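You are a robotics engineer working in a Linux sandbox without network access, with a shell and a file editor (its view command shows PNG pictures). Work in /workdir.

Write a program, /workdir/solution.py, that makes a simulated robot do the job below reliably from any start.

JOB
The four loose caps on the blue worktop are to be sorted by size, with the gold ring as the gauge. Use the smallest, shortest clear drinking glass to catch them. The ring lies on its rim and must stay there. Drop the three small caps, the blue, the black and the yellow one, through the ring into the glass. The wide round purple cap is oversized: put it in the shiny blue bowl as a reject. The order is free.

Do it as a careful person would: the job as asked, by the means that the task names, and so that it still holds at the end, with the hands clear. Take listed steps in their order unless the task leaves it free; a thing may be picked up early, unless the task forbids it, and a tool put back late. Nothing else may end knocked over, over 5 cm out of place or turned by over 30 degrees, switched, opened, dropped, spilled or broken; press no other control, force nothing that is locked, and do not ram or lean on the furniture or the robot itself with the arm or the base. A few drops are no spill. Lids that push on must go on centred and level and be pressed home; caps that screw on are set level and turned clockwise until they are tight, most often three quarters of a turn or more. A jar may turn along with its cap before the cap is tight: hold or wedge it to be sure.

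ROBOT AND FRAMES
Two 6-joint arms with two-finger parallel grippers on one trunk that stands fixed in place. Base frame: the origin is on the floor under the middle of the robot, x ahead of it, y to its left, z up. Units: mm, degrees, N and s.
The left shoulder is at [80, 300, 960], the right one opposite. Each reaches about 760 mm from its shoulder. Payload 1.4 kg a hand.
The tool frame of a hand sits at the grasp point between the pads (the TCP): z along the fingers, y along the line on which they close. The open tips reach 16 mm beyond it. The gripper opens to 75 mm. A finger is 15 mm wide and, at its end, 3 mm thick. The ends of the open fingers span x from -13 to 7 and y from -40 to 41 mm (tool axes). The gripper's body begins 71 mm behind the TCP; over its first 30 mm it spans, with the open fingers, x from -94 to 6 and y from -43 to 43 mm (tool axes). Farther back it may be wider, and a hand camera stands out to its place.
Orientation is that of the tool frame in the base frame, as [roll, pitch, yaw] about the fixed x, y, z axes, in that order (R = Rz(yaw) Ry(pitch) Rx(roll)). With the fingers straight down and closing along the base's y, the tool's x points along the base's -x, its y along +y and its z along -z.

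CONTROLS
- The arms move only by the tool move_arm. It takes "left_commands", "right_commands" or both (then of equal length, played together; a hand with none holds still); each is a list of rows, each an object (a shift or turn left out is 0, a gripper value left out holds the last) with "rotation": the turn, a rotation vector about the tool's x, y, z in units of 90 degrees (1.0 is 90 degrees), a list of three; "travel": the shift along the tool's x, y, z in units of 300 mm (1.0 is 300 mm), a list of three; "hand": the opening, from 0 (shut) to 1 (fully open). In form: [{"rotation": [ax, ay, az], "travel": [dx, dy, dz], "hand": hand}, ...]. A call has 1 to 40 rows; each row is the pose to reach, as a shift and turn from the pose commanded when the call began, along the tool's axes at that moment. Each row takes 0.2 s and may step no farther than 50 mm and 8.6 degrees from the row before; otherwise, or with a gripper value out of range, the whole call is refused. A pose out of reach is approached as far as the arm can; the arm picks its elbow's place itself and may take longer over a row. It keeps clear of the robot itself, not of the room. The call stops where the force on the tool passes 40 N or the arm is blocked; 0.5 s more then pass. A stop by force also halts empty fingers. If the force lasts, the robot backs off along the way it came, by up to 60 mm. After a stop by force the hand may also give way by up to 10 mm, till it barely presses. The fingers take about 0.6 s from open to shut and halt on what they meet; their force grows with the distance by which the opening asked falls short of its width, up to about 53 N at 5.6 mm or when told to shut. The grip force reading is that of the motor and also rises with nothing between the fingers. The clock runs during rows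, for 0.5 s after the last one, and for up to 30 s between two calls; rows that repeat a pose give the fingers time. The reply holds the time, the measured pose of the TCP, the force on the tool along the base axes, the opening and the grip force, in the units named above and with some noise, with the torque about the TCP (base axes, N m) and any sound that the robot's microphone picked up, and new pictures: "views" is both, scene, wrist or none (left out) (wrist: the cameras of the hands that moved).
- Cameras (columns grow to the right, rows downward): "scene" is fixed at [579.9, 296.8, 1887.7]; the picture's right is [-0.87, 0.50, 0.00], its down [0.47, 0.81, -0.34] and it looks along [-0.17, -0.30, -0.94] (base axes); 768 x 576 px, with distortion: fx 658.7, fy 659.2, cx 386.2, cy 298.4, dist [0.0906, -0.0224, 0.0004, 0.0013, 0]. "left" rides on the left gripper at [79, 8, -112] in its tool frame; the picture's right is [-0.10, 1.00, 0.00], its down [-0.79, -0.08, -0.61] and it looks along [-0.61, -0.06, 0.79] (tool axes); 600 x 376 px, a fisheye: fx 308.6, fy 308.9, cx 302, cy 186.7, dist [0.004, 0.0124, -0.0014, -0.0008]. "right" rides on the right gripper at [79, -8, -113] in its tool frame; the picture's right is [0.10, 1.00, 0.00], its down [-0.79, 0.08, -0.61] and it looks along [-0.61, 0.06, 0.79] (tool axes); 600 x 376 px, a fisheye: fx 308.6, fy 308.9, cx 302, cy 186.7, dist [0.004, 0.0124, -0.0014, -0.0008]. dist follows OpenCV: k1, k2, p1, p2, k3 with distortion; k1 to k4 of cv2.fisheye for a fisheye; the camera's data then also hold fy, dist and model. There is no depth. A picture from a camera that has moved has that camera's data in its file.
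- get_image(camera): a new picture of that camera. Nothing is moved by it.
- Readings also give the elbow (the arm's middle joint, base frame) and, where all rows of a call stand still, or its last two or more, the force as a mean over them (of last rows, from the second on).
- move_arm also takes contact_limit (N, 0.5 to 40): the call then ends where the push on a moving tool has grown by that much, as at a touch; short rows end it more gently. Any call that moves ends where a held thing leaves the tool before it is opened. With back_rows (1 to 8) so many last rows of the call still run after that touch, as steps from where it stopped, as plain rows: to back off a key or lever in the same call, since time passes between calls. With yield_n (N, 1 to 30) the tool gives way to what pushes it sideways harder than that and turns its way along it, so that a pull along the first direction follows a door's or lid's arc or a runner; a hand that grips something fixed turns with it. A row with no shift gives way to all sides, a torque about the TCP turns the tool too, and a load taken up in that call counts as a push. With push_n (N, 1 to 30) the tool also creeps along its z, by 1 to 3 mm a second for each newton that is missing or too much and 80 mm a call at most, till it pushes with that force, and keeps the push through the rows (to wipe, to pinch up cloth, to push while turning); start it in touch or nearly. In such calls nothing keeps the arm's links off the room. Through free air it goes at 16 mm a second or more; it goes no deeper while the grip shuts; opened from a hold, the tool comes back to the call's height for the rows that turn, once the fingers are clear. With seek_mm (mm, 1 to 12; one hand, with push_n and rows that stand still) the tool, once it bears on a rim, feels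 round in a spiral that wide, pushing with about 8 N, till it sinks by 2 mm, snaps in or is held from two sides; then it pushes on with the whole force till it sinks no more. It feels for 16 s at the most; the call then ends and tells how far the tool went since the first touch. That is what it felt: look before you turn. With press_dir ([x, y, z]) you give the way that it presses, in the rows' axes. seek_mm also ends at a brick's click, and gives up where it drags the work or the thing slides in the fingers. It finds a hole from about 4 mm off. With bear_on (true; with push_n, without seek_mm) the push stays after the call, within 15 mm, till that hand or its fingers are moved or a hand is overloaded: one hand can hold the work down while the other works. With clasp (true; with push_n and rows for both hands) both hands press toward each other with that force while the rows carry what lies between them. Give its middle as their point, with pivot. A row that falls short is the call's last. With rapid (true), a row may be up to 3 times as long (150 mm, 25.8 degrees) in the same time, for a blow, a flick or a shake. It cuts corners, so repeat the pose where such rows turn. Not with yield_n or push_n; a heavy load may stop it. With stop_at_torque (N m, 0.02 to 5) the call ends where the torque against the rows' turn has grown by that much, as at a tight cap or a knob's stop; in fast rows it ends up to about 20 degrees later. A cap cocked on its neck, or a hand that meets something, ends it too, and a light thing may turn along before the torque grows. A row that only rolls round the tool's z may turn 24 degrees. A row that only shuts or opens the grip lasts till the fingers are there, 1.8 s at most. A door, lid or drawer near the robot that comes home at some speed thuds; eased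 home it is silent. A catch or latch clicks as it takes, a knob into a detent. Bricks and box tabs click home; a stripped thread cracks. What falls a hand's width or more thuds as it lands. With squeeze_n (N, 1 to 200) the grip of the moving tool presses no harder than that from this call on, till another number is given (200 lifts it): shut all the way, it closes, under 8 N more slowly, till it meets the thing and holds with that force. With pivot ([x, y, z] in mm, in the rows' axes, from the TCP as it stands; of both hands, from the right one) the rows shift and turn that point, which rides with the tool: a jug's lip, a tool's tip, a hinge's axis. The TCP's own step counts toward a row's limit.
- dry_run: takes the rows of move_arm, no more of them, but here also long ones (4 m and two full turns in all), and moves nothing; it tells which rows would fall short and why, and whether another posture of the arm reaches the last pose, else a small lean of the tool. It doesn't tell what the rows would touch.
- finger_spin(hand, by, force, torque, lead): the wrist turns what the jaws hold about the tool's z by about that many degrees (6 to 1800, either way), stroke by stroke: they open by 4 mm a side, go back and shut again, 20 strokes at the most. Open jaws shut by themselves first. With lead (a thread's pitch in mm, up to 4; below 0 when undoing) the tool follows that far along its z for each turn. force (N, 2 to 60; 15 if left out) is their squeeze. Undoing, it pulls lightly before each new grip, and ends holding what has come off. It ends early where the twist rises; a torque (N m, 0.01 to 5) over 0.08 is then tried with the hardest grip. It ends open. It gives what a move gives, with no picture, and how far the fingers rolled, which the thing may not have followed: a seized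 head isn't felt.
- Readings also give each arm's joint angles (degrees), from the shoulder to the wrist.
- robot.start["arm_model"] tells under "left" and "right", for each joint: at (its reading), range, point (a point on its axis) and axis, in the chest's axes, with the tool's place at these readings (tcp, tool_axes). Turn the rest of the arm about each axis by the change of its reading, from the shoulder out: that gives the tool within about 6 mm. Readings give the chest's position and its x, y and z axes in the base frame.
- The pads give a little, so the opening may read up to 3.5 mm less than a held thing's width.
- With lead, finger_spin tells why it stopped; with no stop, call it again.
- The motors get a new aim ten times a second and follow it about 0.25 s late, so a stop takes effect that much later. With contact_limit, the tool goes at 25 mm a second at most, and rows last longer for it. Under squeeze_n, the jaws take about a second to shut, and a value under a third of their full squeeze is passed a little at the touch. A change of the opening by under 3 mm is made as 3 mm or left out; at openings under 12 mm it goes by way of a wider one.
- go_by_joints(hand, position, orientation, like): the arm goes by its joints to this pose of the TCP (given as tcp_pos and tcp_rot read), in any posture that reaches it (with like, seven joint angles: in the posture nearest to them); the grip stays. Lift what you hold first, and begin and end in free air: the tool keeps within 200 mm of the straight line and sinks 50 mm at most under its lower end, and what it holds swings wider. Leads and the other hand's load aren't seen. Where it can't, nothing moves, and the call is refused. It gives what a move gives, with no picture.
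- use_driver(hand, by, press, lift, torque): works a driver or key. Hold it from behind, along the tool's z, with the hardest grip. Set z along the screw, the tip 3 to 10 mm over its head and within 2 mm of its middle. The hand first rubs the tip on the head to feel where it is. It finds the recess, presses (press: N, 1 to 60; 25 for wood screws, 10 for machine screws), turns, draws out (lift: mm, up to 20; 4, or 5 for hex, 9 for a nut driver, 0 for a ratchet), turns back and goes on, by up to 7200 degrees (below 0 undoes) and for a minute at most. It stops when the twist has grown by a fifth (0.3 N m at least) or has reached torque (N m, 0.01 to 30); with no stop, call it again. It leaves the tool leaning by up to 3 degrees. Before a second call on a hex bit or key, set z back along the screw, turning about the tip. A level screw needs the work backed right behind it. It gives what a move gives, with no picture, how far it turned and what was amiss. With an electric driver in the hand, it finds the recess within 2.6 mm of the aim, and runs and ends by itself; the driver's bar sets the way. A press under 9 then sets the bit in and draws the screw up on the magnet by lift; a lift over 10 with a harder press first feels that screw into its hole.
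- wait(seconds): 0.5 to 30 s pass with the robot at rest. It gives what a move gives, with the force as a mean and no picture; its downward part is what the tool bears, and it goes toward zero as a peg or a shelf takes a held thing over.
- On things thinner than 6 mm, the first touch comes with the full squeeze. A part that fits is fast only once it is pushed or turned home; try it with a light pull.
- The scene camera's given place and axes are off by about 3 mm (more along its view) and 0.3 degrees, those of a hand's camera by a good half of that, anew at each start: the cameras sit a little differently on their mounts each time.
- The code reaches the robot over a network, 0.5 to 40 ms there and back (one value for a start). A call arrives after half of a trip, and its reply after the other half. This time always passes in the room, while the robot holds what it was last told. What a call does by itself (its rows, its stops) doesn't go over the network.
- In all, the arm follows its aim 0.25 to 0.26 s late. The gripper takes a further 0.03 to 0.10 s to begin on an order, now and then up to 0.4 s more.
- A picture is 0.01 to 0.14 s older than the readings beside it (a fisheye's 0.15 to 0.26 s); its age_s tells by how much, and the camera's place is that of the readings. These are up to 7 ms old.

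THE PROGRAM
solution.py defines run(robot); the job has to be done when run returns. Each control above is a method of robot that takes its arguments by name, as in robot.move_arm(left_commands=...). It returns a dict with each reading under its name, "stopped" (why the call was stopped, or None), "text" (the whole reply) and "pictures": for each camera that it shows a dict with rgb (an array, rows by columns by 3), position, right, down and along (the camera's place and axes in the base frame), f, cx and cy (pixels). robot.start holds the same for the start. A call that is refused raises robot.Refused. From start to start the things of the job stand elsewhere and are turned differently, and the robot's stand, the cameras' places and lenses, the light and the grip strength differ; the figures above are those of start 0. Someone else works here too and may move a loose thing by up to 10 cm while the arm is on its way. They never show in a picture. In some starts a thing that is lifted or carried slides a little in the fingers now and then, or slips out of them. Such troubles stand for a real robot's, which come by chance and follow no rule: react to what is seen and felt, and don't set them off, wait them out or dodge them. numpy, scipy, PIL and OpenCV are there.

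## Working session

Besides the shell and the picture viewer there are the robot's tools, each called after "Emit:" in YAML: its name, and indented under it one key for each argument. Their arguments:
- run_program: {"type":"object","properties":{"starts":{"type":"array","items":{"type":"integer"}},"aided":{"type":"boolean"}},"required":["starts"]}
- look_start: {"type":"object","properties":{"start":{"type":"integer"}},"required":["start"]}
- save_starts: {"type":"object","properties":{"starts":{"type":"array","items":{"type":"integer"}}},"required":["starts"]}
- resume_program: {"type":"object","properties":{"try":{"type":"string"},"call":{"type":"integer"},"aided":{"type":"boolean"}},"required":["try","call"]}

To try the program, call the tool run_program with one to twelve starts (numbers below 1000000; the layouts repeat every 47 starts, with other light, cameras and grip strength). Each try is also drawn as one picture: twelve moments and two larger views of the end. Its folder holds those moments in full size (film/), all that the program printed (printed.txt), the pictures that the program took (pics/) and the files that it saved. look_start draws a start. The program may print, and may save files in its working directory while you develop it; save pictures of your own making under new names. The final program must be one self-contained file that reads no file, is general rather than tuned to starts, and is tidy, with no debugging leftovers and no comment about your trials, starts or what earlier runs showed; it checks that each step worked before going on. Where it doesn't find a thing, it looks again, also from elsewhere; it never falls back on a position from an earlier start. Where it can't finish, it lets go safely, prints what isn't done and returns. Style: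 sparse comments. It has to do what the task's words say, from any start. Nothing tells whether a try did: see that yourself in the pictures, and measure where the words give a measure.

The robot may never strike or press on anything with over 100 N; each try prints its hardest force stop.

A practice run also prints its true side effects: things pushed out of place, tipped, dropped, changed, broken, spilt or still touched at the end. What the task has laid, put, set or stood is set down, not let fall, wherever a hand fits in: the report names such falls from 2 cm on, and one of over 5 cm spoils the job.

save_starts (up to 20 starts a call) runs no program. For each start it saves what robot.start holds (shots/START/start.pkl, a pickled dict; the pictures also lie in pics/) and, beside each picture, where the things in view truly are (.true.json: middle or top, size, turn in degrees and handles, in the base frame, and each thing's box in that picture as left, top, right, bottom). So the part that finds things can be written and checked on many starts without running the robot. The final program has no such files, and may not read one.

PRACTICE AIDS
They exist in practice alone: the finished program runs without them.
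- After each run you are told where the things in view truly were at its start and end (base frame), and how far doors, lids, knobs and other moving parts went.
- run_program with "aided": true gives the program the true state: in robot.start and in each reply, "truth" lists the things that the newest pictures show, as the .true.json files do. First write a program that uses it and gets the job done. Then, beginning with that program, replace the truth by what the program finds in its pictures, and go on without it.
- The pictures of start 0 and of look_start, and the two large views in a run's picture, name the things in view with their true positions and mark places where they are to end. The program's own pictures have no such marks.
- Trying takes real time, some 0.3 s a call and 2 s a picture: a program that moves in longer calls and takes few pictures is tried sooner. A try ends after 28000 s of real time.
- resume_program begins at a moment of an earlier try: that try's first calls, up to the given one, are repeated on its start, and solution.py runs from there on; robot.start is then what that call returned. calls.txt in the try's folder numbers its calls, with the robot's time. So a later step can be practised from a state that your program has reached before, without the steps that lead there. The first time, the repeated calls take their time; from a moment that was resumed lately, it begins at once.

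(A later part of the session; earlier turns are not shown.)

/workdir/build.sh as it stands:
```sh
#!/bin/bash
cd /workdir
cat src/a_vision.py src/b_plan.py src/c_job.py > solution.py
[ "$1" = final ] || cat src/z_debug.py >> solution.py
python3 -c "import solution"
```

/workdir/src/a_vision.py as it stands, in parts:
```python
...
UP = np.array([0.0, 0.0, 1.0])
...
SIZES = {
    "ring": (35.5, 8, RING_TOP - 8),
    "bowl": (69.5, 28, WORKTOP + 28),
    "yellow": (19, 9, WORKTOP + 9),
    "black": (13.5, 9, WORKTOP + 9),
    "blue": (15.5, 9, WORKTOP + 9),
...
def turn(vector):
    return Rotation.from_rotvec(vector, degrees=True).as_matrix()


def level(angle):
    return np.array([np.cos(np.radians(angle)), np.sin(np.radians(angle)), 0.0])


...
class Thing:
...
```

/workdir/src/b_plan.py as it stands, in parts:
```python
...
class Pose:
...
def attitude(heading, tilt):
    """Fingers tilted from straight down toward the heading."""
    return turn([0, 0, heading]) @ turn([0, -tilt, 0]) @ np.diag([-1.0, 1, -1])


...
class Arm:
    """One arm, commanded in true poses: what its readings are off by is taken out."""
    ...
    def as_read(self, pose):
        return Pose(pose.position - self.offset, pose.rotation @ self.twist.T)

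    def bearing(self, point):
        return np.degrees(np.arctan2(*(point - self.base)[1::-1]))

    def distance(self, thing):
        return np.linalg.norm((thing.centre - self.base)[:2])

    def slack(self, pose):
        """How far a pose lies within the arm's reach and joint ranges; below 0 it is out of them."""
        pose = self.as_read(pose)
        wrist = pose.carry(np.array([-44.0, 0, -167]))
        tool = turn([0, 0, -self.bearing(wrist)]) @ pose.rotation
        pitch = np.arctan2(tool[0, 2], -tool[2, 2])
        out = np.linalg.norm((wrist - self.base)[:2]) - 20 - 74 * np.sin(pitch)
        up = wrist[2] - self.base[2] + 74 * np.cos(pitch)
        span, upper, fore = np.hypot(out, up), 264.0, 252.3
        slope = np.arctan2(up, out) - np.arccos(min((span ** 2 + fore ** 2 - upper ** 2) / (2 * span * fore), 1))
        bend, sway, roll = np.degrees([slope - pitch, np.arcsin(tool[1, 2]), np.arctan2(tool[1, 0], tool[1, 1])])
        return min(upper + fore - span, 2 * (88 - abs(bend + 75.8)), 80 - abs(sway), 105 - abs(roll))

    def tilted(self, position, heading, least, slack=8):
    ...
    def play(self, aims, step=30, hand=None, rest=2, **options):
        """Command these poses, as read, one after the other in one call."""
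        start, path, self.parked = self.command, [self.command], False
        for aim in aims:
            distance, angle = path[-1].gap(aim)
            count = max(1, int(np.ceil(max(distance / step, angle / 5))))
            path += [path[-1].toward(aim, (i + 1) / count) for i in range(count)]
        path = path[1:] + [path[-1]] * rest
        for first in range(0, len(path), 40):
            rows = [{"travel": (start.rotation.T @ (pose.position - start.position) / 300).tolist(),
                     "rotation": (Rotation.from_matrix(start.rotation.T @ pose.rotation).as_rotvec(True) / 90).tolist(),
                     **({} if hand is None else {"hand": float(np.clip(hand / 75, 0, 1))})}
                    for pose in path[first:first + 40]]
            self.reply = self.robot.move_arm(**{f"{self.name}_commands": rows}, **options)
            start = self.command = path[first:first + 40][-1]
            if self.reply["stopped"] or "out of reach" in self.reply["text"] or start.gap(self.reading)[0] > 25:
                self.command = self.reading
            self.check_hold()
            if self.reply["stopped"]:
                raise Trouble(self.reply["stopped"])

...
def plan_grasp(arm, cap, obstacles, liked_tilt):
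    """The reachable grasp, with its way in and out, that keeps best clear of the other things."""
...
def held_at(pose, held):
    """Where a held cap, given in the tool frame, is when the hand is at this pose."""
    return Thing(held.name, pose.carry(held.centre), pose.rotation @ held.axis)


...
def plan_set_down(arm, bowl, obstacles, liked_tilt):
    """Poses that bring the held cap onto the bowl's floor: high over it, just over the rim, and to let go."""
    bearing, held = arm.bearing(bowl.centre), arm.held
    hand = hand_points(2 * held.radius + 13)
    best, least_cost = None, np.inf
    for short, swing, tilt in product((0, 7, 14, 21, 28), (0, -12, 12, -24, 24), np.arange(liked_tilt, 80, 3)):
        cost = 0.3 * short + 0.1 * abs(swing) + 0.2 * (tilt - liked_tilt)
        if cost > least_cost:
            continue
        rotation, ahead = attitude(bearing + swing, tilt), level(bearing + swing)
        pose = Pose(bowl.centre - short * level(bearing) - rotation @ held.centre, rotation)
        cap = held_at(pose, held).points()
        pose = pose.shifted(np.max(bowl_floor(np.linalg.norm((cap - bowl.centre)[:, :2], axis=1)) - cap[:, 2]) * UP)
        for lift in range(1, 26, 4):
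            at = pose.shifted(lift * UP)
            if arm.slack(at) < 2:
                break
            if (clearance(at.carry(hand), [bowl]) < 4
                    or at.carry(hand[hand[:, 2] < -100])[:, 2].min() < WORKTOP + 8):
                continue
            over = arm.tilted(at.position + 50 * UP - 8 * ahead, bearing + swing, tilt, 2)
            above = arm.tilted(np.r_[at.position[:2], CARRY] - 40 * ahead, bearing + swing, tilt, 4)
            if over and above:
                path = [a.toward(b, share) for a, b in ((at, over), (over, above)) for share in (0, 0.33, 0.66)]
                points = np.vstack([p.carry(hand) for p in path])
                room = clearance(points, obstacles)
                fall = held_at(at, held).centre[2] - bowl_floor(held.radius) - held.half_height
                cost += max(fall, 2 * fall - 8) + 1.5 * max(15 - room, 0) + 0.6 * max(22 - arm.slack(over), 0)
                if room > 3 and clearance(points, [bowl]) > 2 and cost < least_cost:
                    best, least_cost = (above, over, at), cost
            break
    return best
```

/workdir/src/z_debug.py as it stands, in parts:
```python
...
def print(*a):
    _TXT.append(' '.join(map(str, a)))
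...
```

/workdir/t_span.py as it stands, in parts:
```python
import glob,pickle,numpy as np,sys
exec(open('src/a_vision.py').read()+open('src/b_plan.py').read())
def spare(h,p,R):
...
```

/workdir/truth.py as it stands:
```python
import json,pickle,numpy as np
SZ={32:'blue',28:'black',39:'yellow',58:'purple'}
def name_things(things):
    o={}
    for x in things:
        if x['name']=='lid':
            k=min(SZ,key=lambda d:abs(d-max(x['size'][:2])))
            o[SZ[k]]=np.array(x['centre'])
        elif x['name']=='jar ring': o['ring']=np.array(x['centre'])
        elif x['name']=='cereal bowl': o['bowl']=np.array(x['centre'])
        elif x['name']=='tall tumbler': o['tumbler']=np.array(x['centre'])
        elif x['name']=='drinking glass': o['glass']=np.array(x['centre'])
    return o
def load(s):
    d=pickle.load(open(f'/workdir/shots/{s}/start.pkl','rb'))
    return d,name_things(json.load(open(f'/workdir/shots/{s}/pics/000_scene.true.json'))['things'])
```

```bash
cd /workdir && rm -rf src_v4 && cp -r src src_v4 && python3 - <<'E'
p='src/b_plan.py'; s=open(p).read()
s=s.replace('''    def slack(self, pose):
        """How far a pose lies within the arm's reach and joint ranges; below 0 it is out of them."""
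        pose = self.as_read(pose)
        wrist''','''    def margins(self, pose):
        """How far a pose, as read, lies within the arm's reach and within the ranges of its wrist."""
        wrist''')
s=s.replace('''        return min(upper + fore - span, 2 * (88 - abs(bend + 75.8)), 80 - abs(sway), 105 - abs(roll))
''','''        return upper + fore - span, min(2 * (88 - abs(bend + 75.8)), 80 - abs(sway), 105 - abs(roll))

    def slack(self, pose):
        return min(self.margins(self.as_read(pose)))

    def eased(self, pose):
        """A pose, as read, tilted just enough to keep the elbow bent: a straight arm misreads force and height."""
        axis = level(self.bearing(pose.position) - 90)
        poses = (Pose(pose.position, turn(angle * axis) @ pose.rotation) for angle in np.arange(0, 12, 0.5))
        return next((eased for eased in poses if self.margins(eased)[0] > 8), pose)
''')
s=s.replace('''        for aim in aims:
            distance, angle''','''        for aim in map(self.eased, aims):
            distance, angle''')
s=s.replace('''8 * ahead, bearing + swing, tilt, 2)''','''8 * ahead, bearing + swing, tilt, 11)''')
s=s.replace('''            if arm.slack(at) < 2:
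                break
            if (clearance''','''            if arm.slack(at) < 8:
                break
            if (clearance''')
s=s.replace('''0.6 * max(22 - arm.slack(over), 0)''','''0.8 * max(22 - arm.slack(at), 0)''')
open(p,'w').write(s)
E
cat > t_far.py <<'E'
import sys
D=sys.argv[1]
exec(open(D+'/a_vision.py').read()+open(D+'/b_plan.py').read())
from truth import load
class Rb: pass
tl=lambda p:round(np.degrees(np.arccos(-p.rotation[2,2])))
for s in range(47):
    d,o=load(s); rb=Rb(); rb.start=d
    T={k:Thing(k,o[k].astype(float)) for k in SIZES}; arm=Arm(rb,'left'); goal=T['bowl']; cap=T.pop('purple')
    if arm.distance(goal)<600: continue
    line=f'{s} d {arm.distance(goal):.0f} '
    g=plan_grasp(arm,cap,list(T.values()),np.interp(arm.distance(goal), [640, 700], [44, 53]))
    arm.held=Thing('purple',g.at.rotation.T@(cap.centre-g.at.position),g.at.rotation.T@UP)
    for off,tw in(((5,3,-26),5),((-5,3,-26),5),((-6,0,-15),3)):
        arm.offset=np.array(off,float); arm.twist=turn([0,tw,0])
        p=plan_set_down(arm,goal,[T['ring']],g.tilt)
        line+=' | '+(f'{g.tilt}>'+'/'.join(str(tl(q)) for q in p)+' slack '+'/'.join(f'{arm.slack(q):.0f}' for q in p)+f' short {np.linalg.norm((held_at(p[-1],arm.held).centre-goal.centre)[:2]):.0f} fall {held_at(p[-1],arm.held).centre[2]-940:.0f}' if p else 'NONE')
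    print(line)
print(tl(Pose(np.zeros(3),attitude(0,50)@arm.twist)))
E
echo old; python3 t_far.py src_v4; echo new; python3 t_far.py src
```

```text
old
2 d 628  | 44>47/47/47 slack 8/22/38 short 0 fall 3 | 44>50/50/50 slack 14/26/42 short 0 fall 4 | 44>50/50/50 slack 12/23/38 short 0 fall 4
3 d 668  | 47>56/56/56 slack 15/22/36 short 0 fall 9 | 47>56/54/50 slack 7/7/5 short 0 fall 3 | 47>57/55/53 slack 9/7/12 short 0 fall 8
4 d 682  | 50>56/56/56 slack 5/11/24 short 0 fall 8 | 50>59/57/53 slack 9/6/4 short 0 fall 7 | 50>60/58/56 slack 11/7/12 short 0 fall 8
6 d 609  | 44>44/44/44 slack 9/24/42 short 0 fall 1 | 44>47/47/47 slack 15/29/46 short 0 fall 3 | 44>47/47/47 slack 13/26/43 short 0 fall 3
13 d 663  | 47>53/51/47 slack 6/8/6 short 0 fall 1 | 47>56/54/50 slack 6/8/6 short 0 fall 3 | 47>56/54/50 slack 9/9/6 short 0 fall 3
14 d 660  | 47>55/51/47 slack 11/7/6 short 0 fall 1 | 47>56/56/56 slack 14/21/35 short 0 fall 9 | 47>56/54/50 slack 6/7/5 short 0 fall 3
15 d 621  | 44>47/47/47 slack 13/27/44 short 0 fall 3 | 44>50/50/50 slack 19/32/48 short 0 fall 4 | 44>50/50/50 slack 17/29/44 short 0 fall 4
19 d 665  | 47>53/51/47 slack 4/6/5 short 0 fall 1 | 47>56/54/50 slack 4/6/4 short 0 fall 3 | 47>56/54/50 slack 7/7/4 short 0 fall 3
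21 d 644  | 44>50/50/50 slack 8/20/36 short 0 fall 4 | 44>53/53/53 slack 14/24/39 short 0 fall 5 | 44>53/53/53 slack 12/21/35 short 0 fall 5
22 d 644  | 44>50/50/50 slack 8/20/35 short 0 fall 4 | 44>53/53/53 slack 14/24/39 short 0 fall 5 | 44>53/53/53 slack 12/21/35 short 0 fall 5
23 d 662  | 47>53/51/47 slack 6/8/7 short 0 fall 1 | 47>56/54/50 slack 6/8/7 short 0 fall 3 | 47>56/54/50 slack 9/9/7 short 0 fall 3
25 d 652  | 47>52/50/50 slack 11/14/29 short 0 fall 3 | 47>53/51/47 slack 7/9/8 short 0 fall 1 | 47>54/52/50 slack 9/10/16 short 0 fall 3
26 d 702  | 53>60/60/56 slack 4/7/5 short 0 fall 11 | 53>65/63/59 slack 10/5/2 short 0 fall 12 | 53>63/63/59 slack 6/6/3 short 0 fall 12
30 d 730  | 53>67/67/65 slack 9/6/9 short 0 fall 18 | 53>67/67/65 slack 7/3/7 short 7 fall 19 | 53>67/69/65 slack 5/7/3 short 7 fall 19
35 d 676  | 50>56/56/56 slack 9/16/29 short 0 fall 8 | 50>59/57/53 slack 7/6/5 short 0 fall 7 | 50>59/57/53 slack 11/8/5 short 0 fall 7
41 d 600  | 44>44/44/44 slack 15/31/50 short 0 fall 1 | 44>44/44/44 slack 8/23/41 short 0 fall 1 | 44>44/44/44 slack 6/20/37 short 0 fall 1
42 d 625  | 44>47/47/47 slack 10/24/40 short 0 fall 3 | 44>50/50/50 slack 16/28/44 short 0 fall 4 | 44>50/50/50 slack 13/25/40 short 0 fall 4
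44 d 631  | 44>50/50/50 slack 19/32/48 short 0 fall 4 | 44>50/50/50 slack 11/23/39 short 0 fall 4 | 44>50/50/50 slack 9/20/35 short 0 fall 4
46 d 634  | 44>50/50/50 slack 17/29/45 short 0 fall 4 | 44>50/50/50 slack 9/21/36 short 0 fall 4 | 44>53/53/53 slack 20/30/45 short 0 fall 5
47
new
2 d 628  | 44>48/46/44 slack 12/17/26 short 0 fall 1 | 44>49/47/47 slack 9/13/29 short 0 fall 3 | 44>49/49/47 slack 7/18/25 short 0 fall 3
3 d 668  | 47>55/55/53 slack 11/18/24 short 0 fall 8 | 47>56/56/56 slack 8/14/27 short 0 fall 9 | 47>56/58/56 slack 6/19/24 short 0 fall 9
4 d 682  | 50>56/58/56 slack 5/19/24 short 0 fall 8 | 50>58/60/56 slack 5/18/15 short 0 fall 8 | 50>60/60/56 slack 11/15/12 short 0 fall 8
6 d 609  | 44>44/44/44 slack 9/24/42 short 0 fall 1 | 44>46/44/44 slack 10/16/33 short 0 fall 1 | 44>46/44/44 slack 8/13/30 short 0 fall 1
13 d 663  | 47>54/52/50 slack 10/12/19 short 0 fall 3 | 47>55/55/53 slack 7/14/21 short 0 fall 8 | 47>56/56/56 slack 10/15/29 short 0 fall 9
14 d 660  | 47>52/52/50 slack 4/15/22 short 0 fall 3 | 47>55/55/53 slack 10/17/23 short 0 fall 8 | 47>55/55/53 slack 8/14/19 short 0 fall 8
15 d 621  | 44>46/44/44 slack 8/14/31 short 0 fall 1 | 44>48/46/44 slack 9/14/23 short 0 fall 1 | 44>49/47/47 slack 12/16/32 short 0 fall 3
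19 d 665  | 47>54/54/50 slack 9/19/17 short 0 fall 3 | 47>55/55/53 slack 6/13/19 short 0 fall 8 | 47>56/56/56 slack 8/14/27 short 0 fall 9
21 d 644  | 44>51/49/47 slack 12/16/23 short 0 fall 3 | 44>52/50/50 slack 9/11/27 short 0 fall 4 | 44>52/52/50 slack 7/16/23 short 0 fall 4
22 d 644  | 44>51/49/47 slack 12/15/23 short 0 fall 3 | 44>52/50/50 slack 9/11/27 short 0 fall 4 | 44>52/52/50 slack 7/16/23 short 0 fall 4
23 d 662  | 47>54/52/50 slack 11/13/19 short 0 fall 3 | 47>55/55/53 slack 8/15/21 short 0 fall 8 | 47>56/56/56 slack 10/16/29 short 0 fall 9
25 d 652  | 47>52/50/50 slack 11/14/29 short 0 fall 3 | 47>54/52/50 slack 12/14/20 short 0 fall 3 | 47>54/54/50 slack 9/18/16 short 0 fall 3
26 d 702  | 53>61/63/59 slack 9/18/16 short 0 fall 12 | 53>61/63/59 slack 6/15/13 short 7 fall 14 | 53>65/65/65 slack 15/13/23 short 0 fall 18
30 d 730  | 53>65/67/65 slack 8/12/16 short 7 fall 19 | 53>68/70/68 slack 11/12/15 short 7 fall 24 | 53>68/72/68 slack 9/16/12 short 7 fall 24
35 d 676  | 50>56/56/56 slack 9/16/29 short 0 fall 8 | 50>58/58/56 slack 9/15/20 short 0 fall 8 | 50>58/58/56 slack 7/12/17 short 0 fall 8
41 d 600  | 44>44/44/44 slack 15/31/50 short 0 fall 1 | 44>44/44/44 slack 8/23/41 short 0 fall 1 | 44>44/44/44 slack 6/20/37 short 0 fall 1
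42 d 625  | 44>46/46/44 slack 5/19/28 short 0 fall 1 | 44>49/47/47 slack 11/15/31 short 0 fall 3 | 44>49/47/47 slack 9/12/27 short 0 fall 3
44 d 631  | 44>48/46/44 slack 9/14/23 short 0 fall 1 | 44>49/49/47 slack 7/19/27 short 0 fall 3 | 44>49/49/47 slack 5/16/23 short 0 fall 3
46 d 634  | 44>48/46/44 slack 7/12/20 short 0 fall 1 | 44>49/49/47 slack 4/16/24 short 0 fall 3 | 44>51/49/47 slack 11/13/20 short 0 fall 3
47
```

```bash
cd /workdir && python3 - <<'E'
p='src/b_plan.py'; s=open(p).read()
s=s.replace('np.arange(liked_tilt, 80, 3)):\n        cost = 0.3 * short','np.arange(liked_tilt, 80, 2)):\n        cost = 0.3 * short')
s=s.replace('for lift in range(1, 26, 4):','for lift in range(1, 26, 2):')
s=s.replace('0.8 * max(22 - arm.slack(at), 0)','0.7 * max(28 - arm.slack(at), 0)')
open(p,'w').write(s)
E
time python3 t_far.py src; python3 t_plan.py | cut -c1-220
```

```text
2 d 628  | 44>48/46/46 slack 12/17/34 short 0 fall 2 | 44>48/48/48 slack 5/17/34 short 0 fall 3 | 44>50/48/48 slack 11/14/29 short 0 fall 3
3 d 668  | 47>55/55/55 slack 11/19/33 short 0 fall 7 | 47>57/57/55 slack 12/18/24 short 0 fall 7 | 47>57/57/57 slack 10/15/28 short 0 fall 10
4 d 682  | 50>56/58/56 slack 5/19/24 short 0 fall 8 | 50>58/60/56 slack 5/18/15 short 0 fall 8 | 50>60/60/56 slack 11/15/12 short 0 fall 8
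6 d 609  | 44>44/44/44 slack 9/24/42 short 0 fall 1 | 44>46/44/44 slack 10/16/33 short 0 fall 1 | 44>46/44/44 slack 8/13/30 short 0 fall 1
13 d 663  | 47>53/53/53 slack 7/16/30 short 0 fall 6 | 47>55/55/55 slack 8/15/29 short 0 fall 7 | 47>55/55/55 slack 6/12/25 short 0 fall 7
14 d 660  | 47>53/53/51 slack 9/19/26 short 0 fall 3 | 47>55/55/55 slack 10/18/32 short 0 fall 7 | 47>55/55/55 slack 8/15/28 short 0 fall 7
15 d 621  | 44>46/44/44 slack 8/14/31 short 0 fall 1 | 44>48/46/46 slack 10/15/31 short 0 fall 2 | 44>48/46/46 slack 8/12/27 short 0 fall 2
19 d 665  | 47>53/53/53 slack 5/14/29 short 0 fall 6 | 47>55/55/55 slack 6/14/27 short 0 fall 7 | 47>55/57/55 slack 4/18/24 short 0 fall 7
21 d 644  | 44>50/48/48 slack 8/11/27 short 0 fall 3 | 44>52/50/50 slack 9/11/27 short 0 fall 4 | 44>52/52/52 slack 7/16/31 short 0 fall 5
22 d 644  | 44>50/48/48 slack 8/11/27 short 0 fall 3 | 44>52/50/50 slack 9/11/27 short 0 fall 4 | 44>52/52/52 slack 7/16/31 short 0 fall 5
23 d 662  | 47>53/53/51 slack 7/17/23 short 0 fall 3 | 47>55/55/55 slack 8/16/30 short 0 fall 7 | 47>55/55/55 slack 6/13/26 short 0 fall 7
25 d 652  | 47>51/51/51 slack 7/18/33 short 0 fall 3 | 47>53/53/51 slack 8/18/24 short 0 fall 3 | 47>53/53/53 slack 6/14/27 short 0 fall 6
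26 d 702  | 53>61/61/57 slack 8/12/9 short 0 fall 9 | 53>63/65/63 slack 9/16/20 short 0 fall 16 | 53>63/65/63 slack 7/13/17 short 0 fall 16
30 d 730  | 53>67/69/67 slack 9/12/16 short 0 fall 19 | 53>67/71/67 slack 7/15/13 short 7 fall 22 | 53>67/71/67 slack 5/13/10 short 7 fall 22
35 d 676  | 50>56/56/56 slack 9/16/29 short 0 fall 8 | 50>58/58/56 slack 9/15/20 short 0 fall 8 | 50>58/58/56 slack 7/12/17 short 0 fall 8
41 d 600  | 44>44/44/44 slack 15/31/50 short 0 fall 1 | 44>44/44/44 slack 8/23/41 short 0 fall 1 | 44>44/44/44 slack 6/20/37 short 0 fall 1
42 d 625  | 44>46/46/44 slack 5/19/28 short 0 fall 1 | 44>48/48/46 slack 6/19/27 short 0 fall 2 | 44>48/48/48 slack 5/16/31 short 0 fall 3
44 d 631  | 44>48/46/46 slack 10/15/31 short 0 fall 2 | 44>50/48/48 slack 11/15/31 short 0 fall 3 | 44>50/48/48 slack 9/12/27 short 0 fall 3
46 d 634  | 44>48/46/46 slack 7/12/29 short 0 fall 2 | 44>50/48/48 slack 9/12/28 short 0 fall 3 | 44>50/50/50 slack 7/17/32 short 0 fall 4
47
1 [yellow 44>50 slack 30 short 0 fall 0]  0.3
2 [yellow 44>58 slack 19 short 0 fall 0] [purple 44>48 slack 14 short 0 fall 3]  0.3
3 [purple 47>57 slack 15 short 0 fall 10]  1.1
4 [yellow 44>46 slack 22 short 0 fall 0] [purple 50>56 slack 15 short 0 fall 8] purple tilt 50 swing -24 open 75 rooms 20,62,44,66 fall 8;  1.2
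5 [yellow 44>50 slack 28 short 0 fall 0]  0.3
6 [purple 44>44 slack 13 short 0 fall 1]  0.3
8 blue tilt 44 swing 32 open 52.0 rooms 20,52,31,108 fall 0; black tilt 44 swing 32 open 48.0 rooms 15,58,31,138 fall 0;  0.7
9 [yellow 50>72 slack 27 short 0 fall 0]  0.3
10 [yellow 44>48 slack 25 short 0 fall 0] [purple 44>44 slack 23 short 0 fall 1]  0.3
11 [yellow 44>54 slack 28 short 0 fall 0] blue tilt 50 swing 24 open 52.0 rooms 18,55,35,130 fall 0;  0.4
12 [yellow 44>60 slack 20 short 0 fall 0]  0.3
13 [purple 47>55 slack 12 short 0 fall 7]  0.9
14 [yellow 44>50 slack 23 short 0 fall 0] blue tilt 50 swing 32 open 52.0 rooms 20,57,34,126 fall 0; [purple 47>55 slack 15 short 0 fall 7]  0.9
15 [purple 44>46 slack 11 short 0 fall 2]  0.3
17 [yellow 44>50 slack 27 short 0 fall 0] [purple 44>44 slack 24 short 0 fall 1]  0.3
18 [yellow 47>65 slack 24 short 0 fall 0] purple tilt 44 swing 32 open 75 rooms 14,84,55,110 fall 1;  0.6
19 [yellow 44>58 slack 27 short 0 fall 0] blue tilt 47 swing 24 open 52.0 rooms 18,58,34,117 fall 0; [purple 47>55 slack 18 short 0 fall 7]  1.1
20 [yellow 47>65 slack 28 short 0 fall 0]  0.3
21 [yellow 44>46 slack 30 short 0 fall 0] blue tilt 44 swing 24 open 52.0 rooms 20,53,34,113 fall 0; black tilt 44 swing 48 open 48.0 rooms 16,60,34,150 fall 0; [purple 44>52 slack 16 short 0 fall 5]  1.0
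22 [yellow 44>48 slack 23 short 0 fall 0] [purple 44>52 slack 16 short 0 fall 5]  0.5
23 [yellow 44>56 slack 20 short 0 fall 0] [purple 47>55 slack 13 short 0 fall 7]  0.9
25 [yellow 44>56 slack 25 short 0 fall 0] blue tilt 50 swing 24 open 52.0 rooms 20,57,35,127 fall 0; [purple 47>53 slack 13 short 0 fall 6]  0.7
26 [yellow 44>48 slack 30 short 0 fall 0] [purple 53>63 slack 14 short 0 fall 16] purple tilt 53 swing 0 open 75 rooms 18,52,46,130 fall 16;  1.0
27 [yellow 44>50 slack 25 short 0 fall 0]  0.3
28 [yellow 44>46 slack 23 short 0 fall 0]  0.3
29 [yellow 44>52 slack 24 short 0 fall 0]  0.3
30 [yellow 44>54 slack 24 short 0 fall 0] [purple 53>67 slack 14 short 7 fall 22] purple tilt 53 swing 0 open 75 rooms 71,102,66,129 fall 22;  0.8
31 [yellow 44>54 slack 23 short 0 fall 0]  0.3
32 blue tilt 44 swing 32 open 52.0 rooms 16,53,32,113 fall 0;  0.5
34 [yellow 44>50 slack 22 short 0 fall 0]  0.3
35 [purple 50>56 slack 12 short 0 fall 8]  1.1
36 [yellow 44>50 slack 26 short 0 fall 0] blue tilt 50 swing 32 open 52.0 rooms 19,56,34,124 fall 0;  0.4
37 purple tilt 56 swing 56 open 75 rooms 17,57,57,153 fall 7;  1.2
38 [yellow 50>70 slack 21 short 0 fall 0]  0.3
39 [yellow 44>58 slack 20 short 0 fall 0]  0.3
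40 black tilt 47 swing 40 open 48.0 rooms 15,57,30,149 fall 0;  0.7
41 [yellow 44>46 slack 26 short 0 fall 0] [purple 44>44 slack 20 short 0 fall 1]  0.3
42 [yellow 47>65 slack 20 short 0 fall 0] [purple 44>48 slack 16 short 0 fall 3]  0.3
43 [yellow 44>46 slack 26 short 0 fall 0]  0.3
44 [yellow 44>50 slack 24 short 0 fall 0] [purple 44>50 slack 20 short 0 fall 4]  0.4
45 purple tilt 44 swing 8 open 69.8 rooms 10,48,43,131 fall 1;  0.8
46 [yellow 44>44 slack 25 short 0 fall 0] [purple 44>50 slack 17 short 0 fall 4]  0.4
real	0m17.215s
user	0m17.228s
sys	0m0.094s
```

```bash
cd /workdir && ./build.sh && diff <(cat src_v4/b_plan.py) src/b_plan.py
```

```text
113,115c113,114
<     def slack(self, pose):
<         """How far a pose lies within the arm's reach and joint ranges; below 0 it is out of them."""
<         pose = self.as_read(pose)
---
>     def margins(self, pose):
>         """How far a pose, as read, lies within the arm's reach and within the ranges of its wrist."""
124c123,132
<         return min(upper + fore - span, 2 * (88 - abs(bend + 75.8)), 80 - abs(sway), 105 - abs(roll))
---
>         return upper + fore - span, min(2 * (88 - abs(bend + 75.8)), 80 - abs(sway), 105 - abs(roll))
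> 
>     def slack(self, pose):
>         return min(self.margins(self.as_read(pose)))
> 
>     def eased(self, pose):
>         """A pose, as read, tilted just enough to keep the elbow bent: a straight arm misreads force and height."""
>         axis = level(self.bearing(pose.position) - 90)
>         poses = (Pose(pose.position, turn(angle * axis) @ pose.rotation) for angle in np.arange(0, 12, 0.5))
>         return next((eased for eased in poses if self.margins(eased)[0] > 8), pose)
148c156
<         for aim in aims:
---
>         for aim in map(self.eased, aims):
303c311
<     for short, swing, tilt in product((0, 7, 14, 21, 28), (0, -12, 12, -24, 24), np.arange(liked_tilt, 80, 3)):
---
>     for short, swing, tilt in product((0, 7, 14, 21, 28), (0, -12, 12, -24, 24), np.arange(liked_tilt, 80, 2)):
311c319
<         for lift in range(1, 26, 4):
---
>         for lift in range(1, 26, 2):
313c321
<             if arm.slack(at) < 2:
---
>             if arm.slack(at) < 8:
318c326
<             over = arm.tilted(at.position + 50 * UP - 8 * ahead, bearing + swing, tilt, 2)
---
>             over = arm.tilted(at.position + 50 * UP - 8 * ahead, bearing + swing, tilt, 11)
325c333
<                 cost += max(fall, 2 * fall - 8) + 1.5 * max(15 - room, 0) + 0.6 * max(22 - arm.slack(over), 0)
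---
>                 cost += max(fall, 2 * fall - 8) + 1.5 * max(15 - room, 0) + 0.7 * max(28 - arm.slack(at), 0)
```

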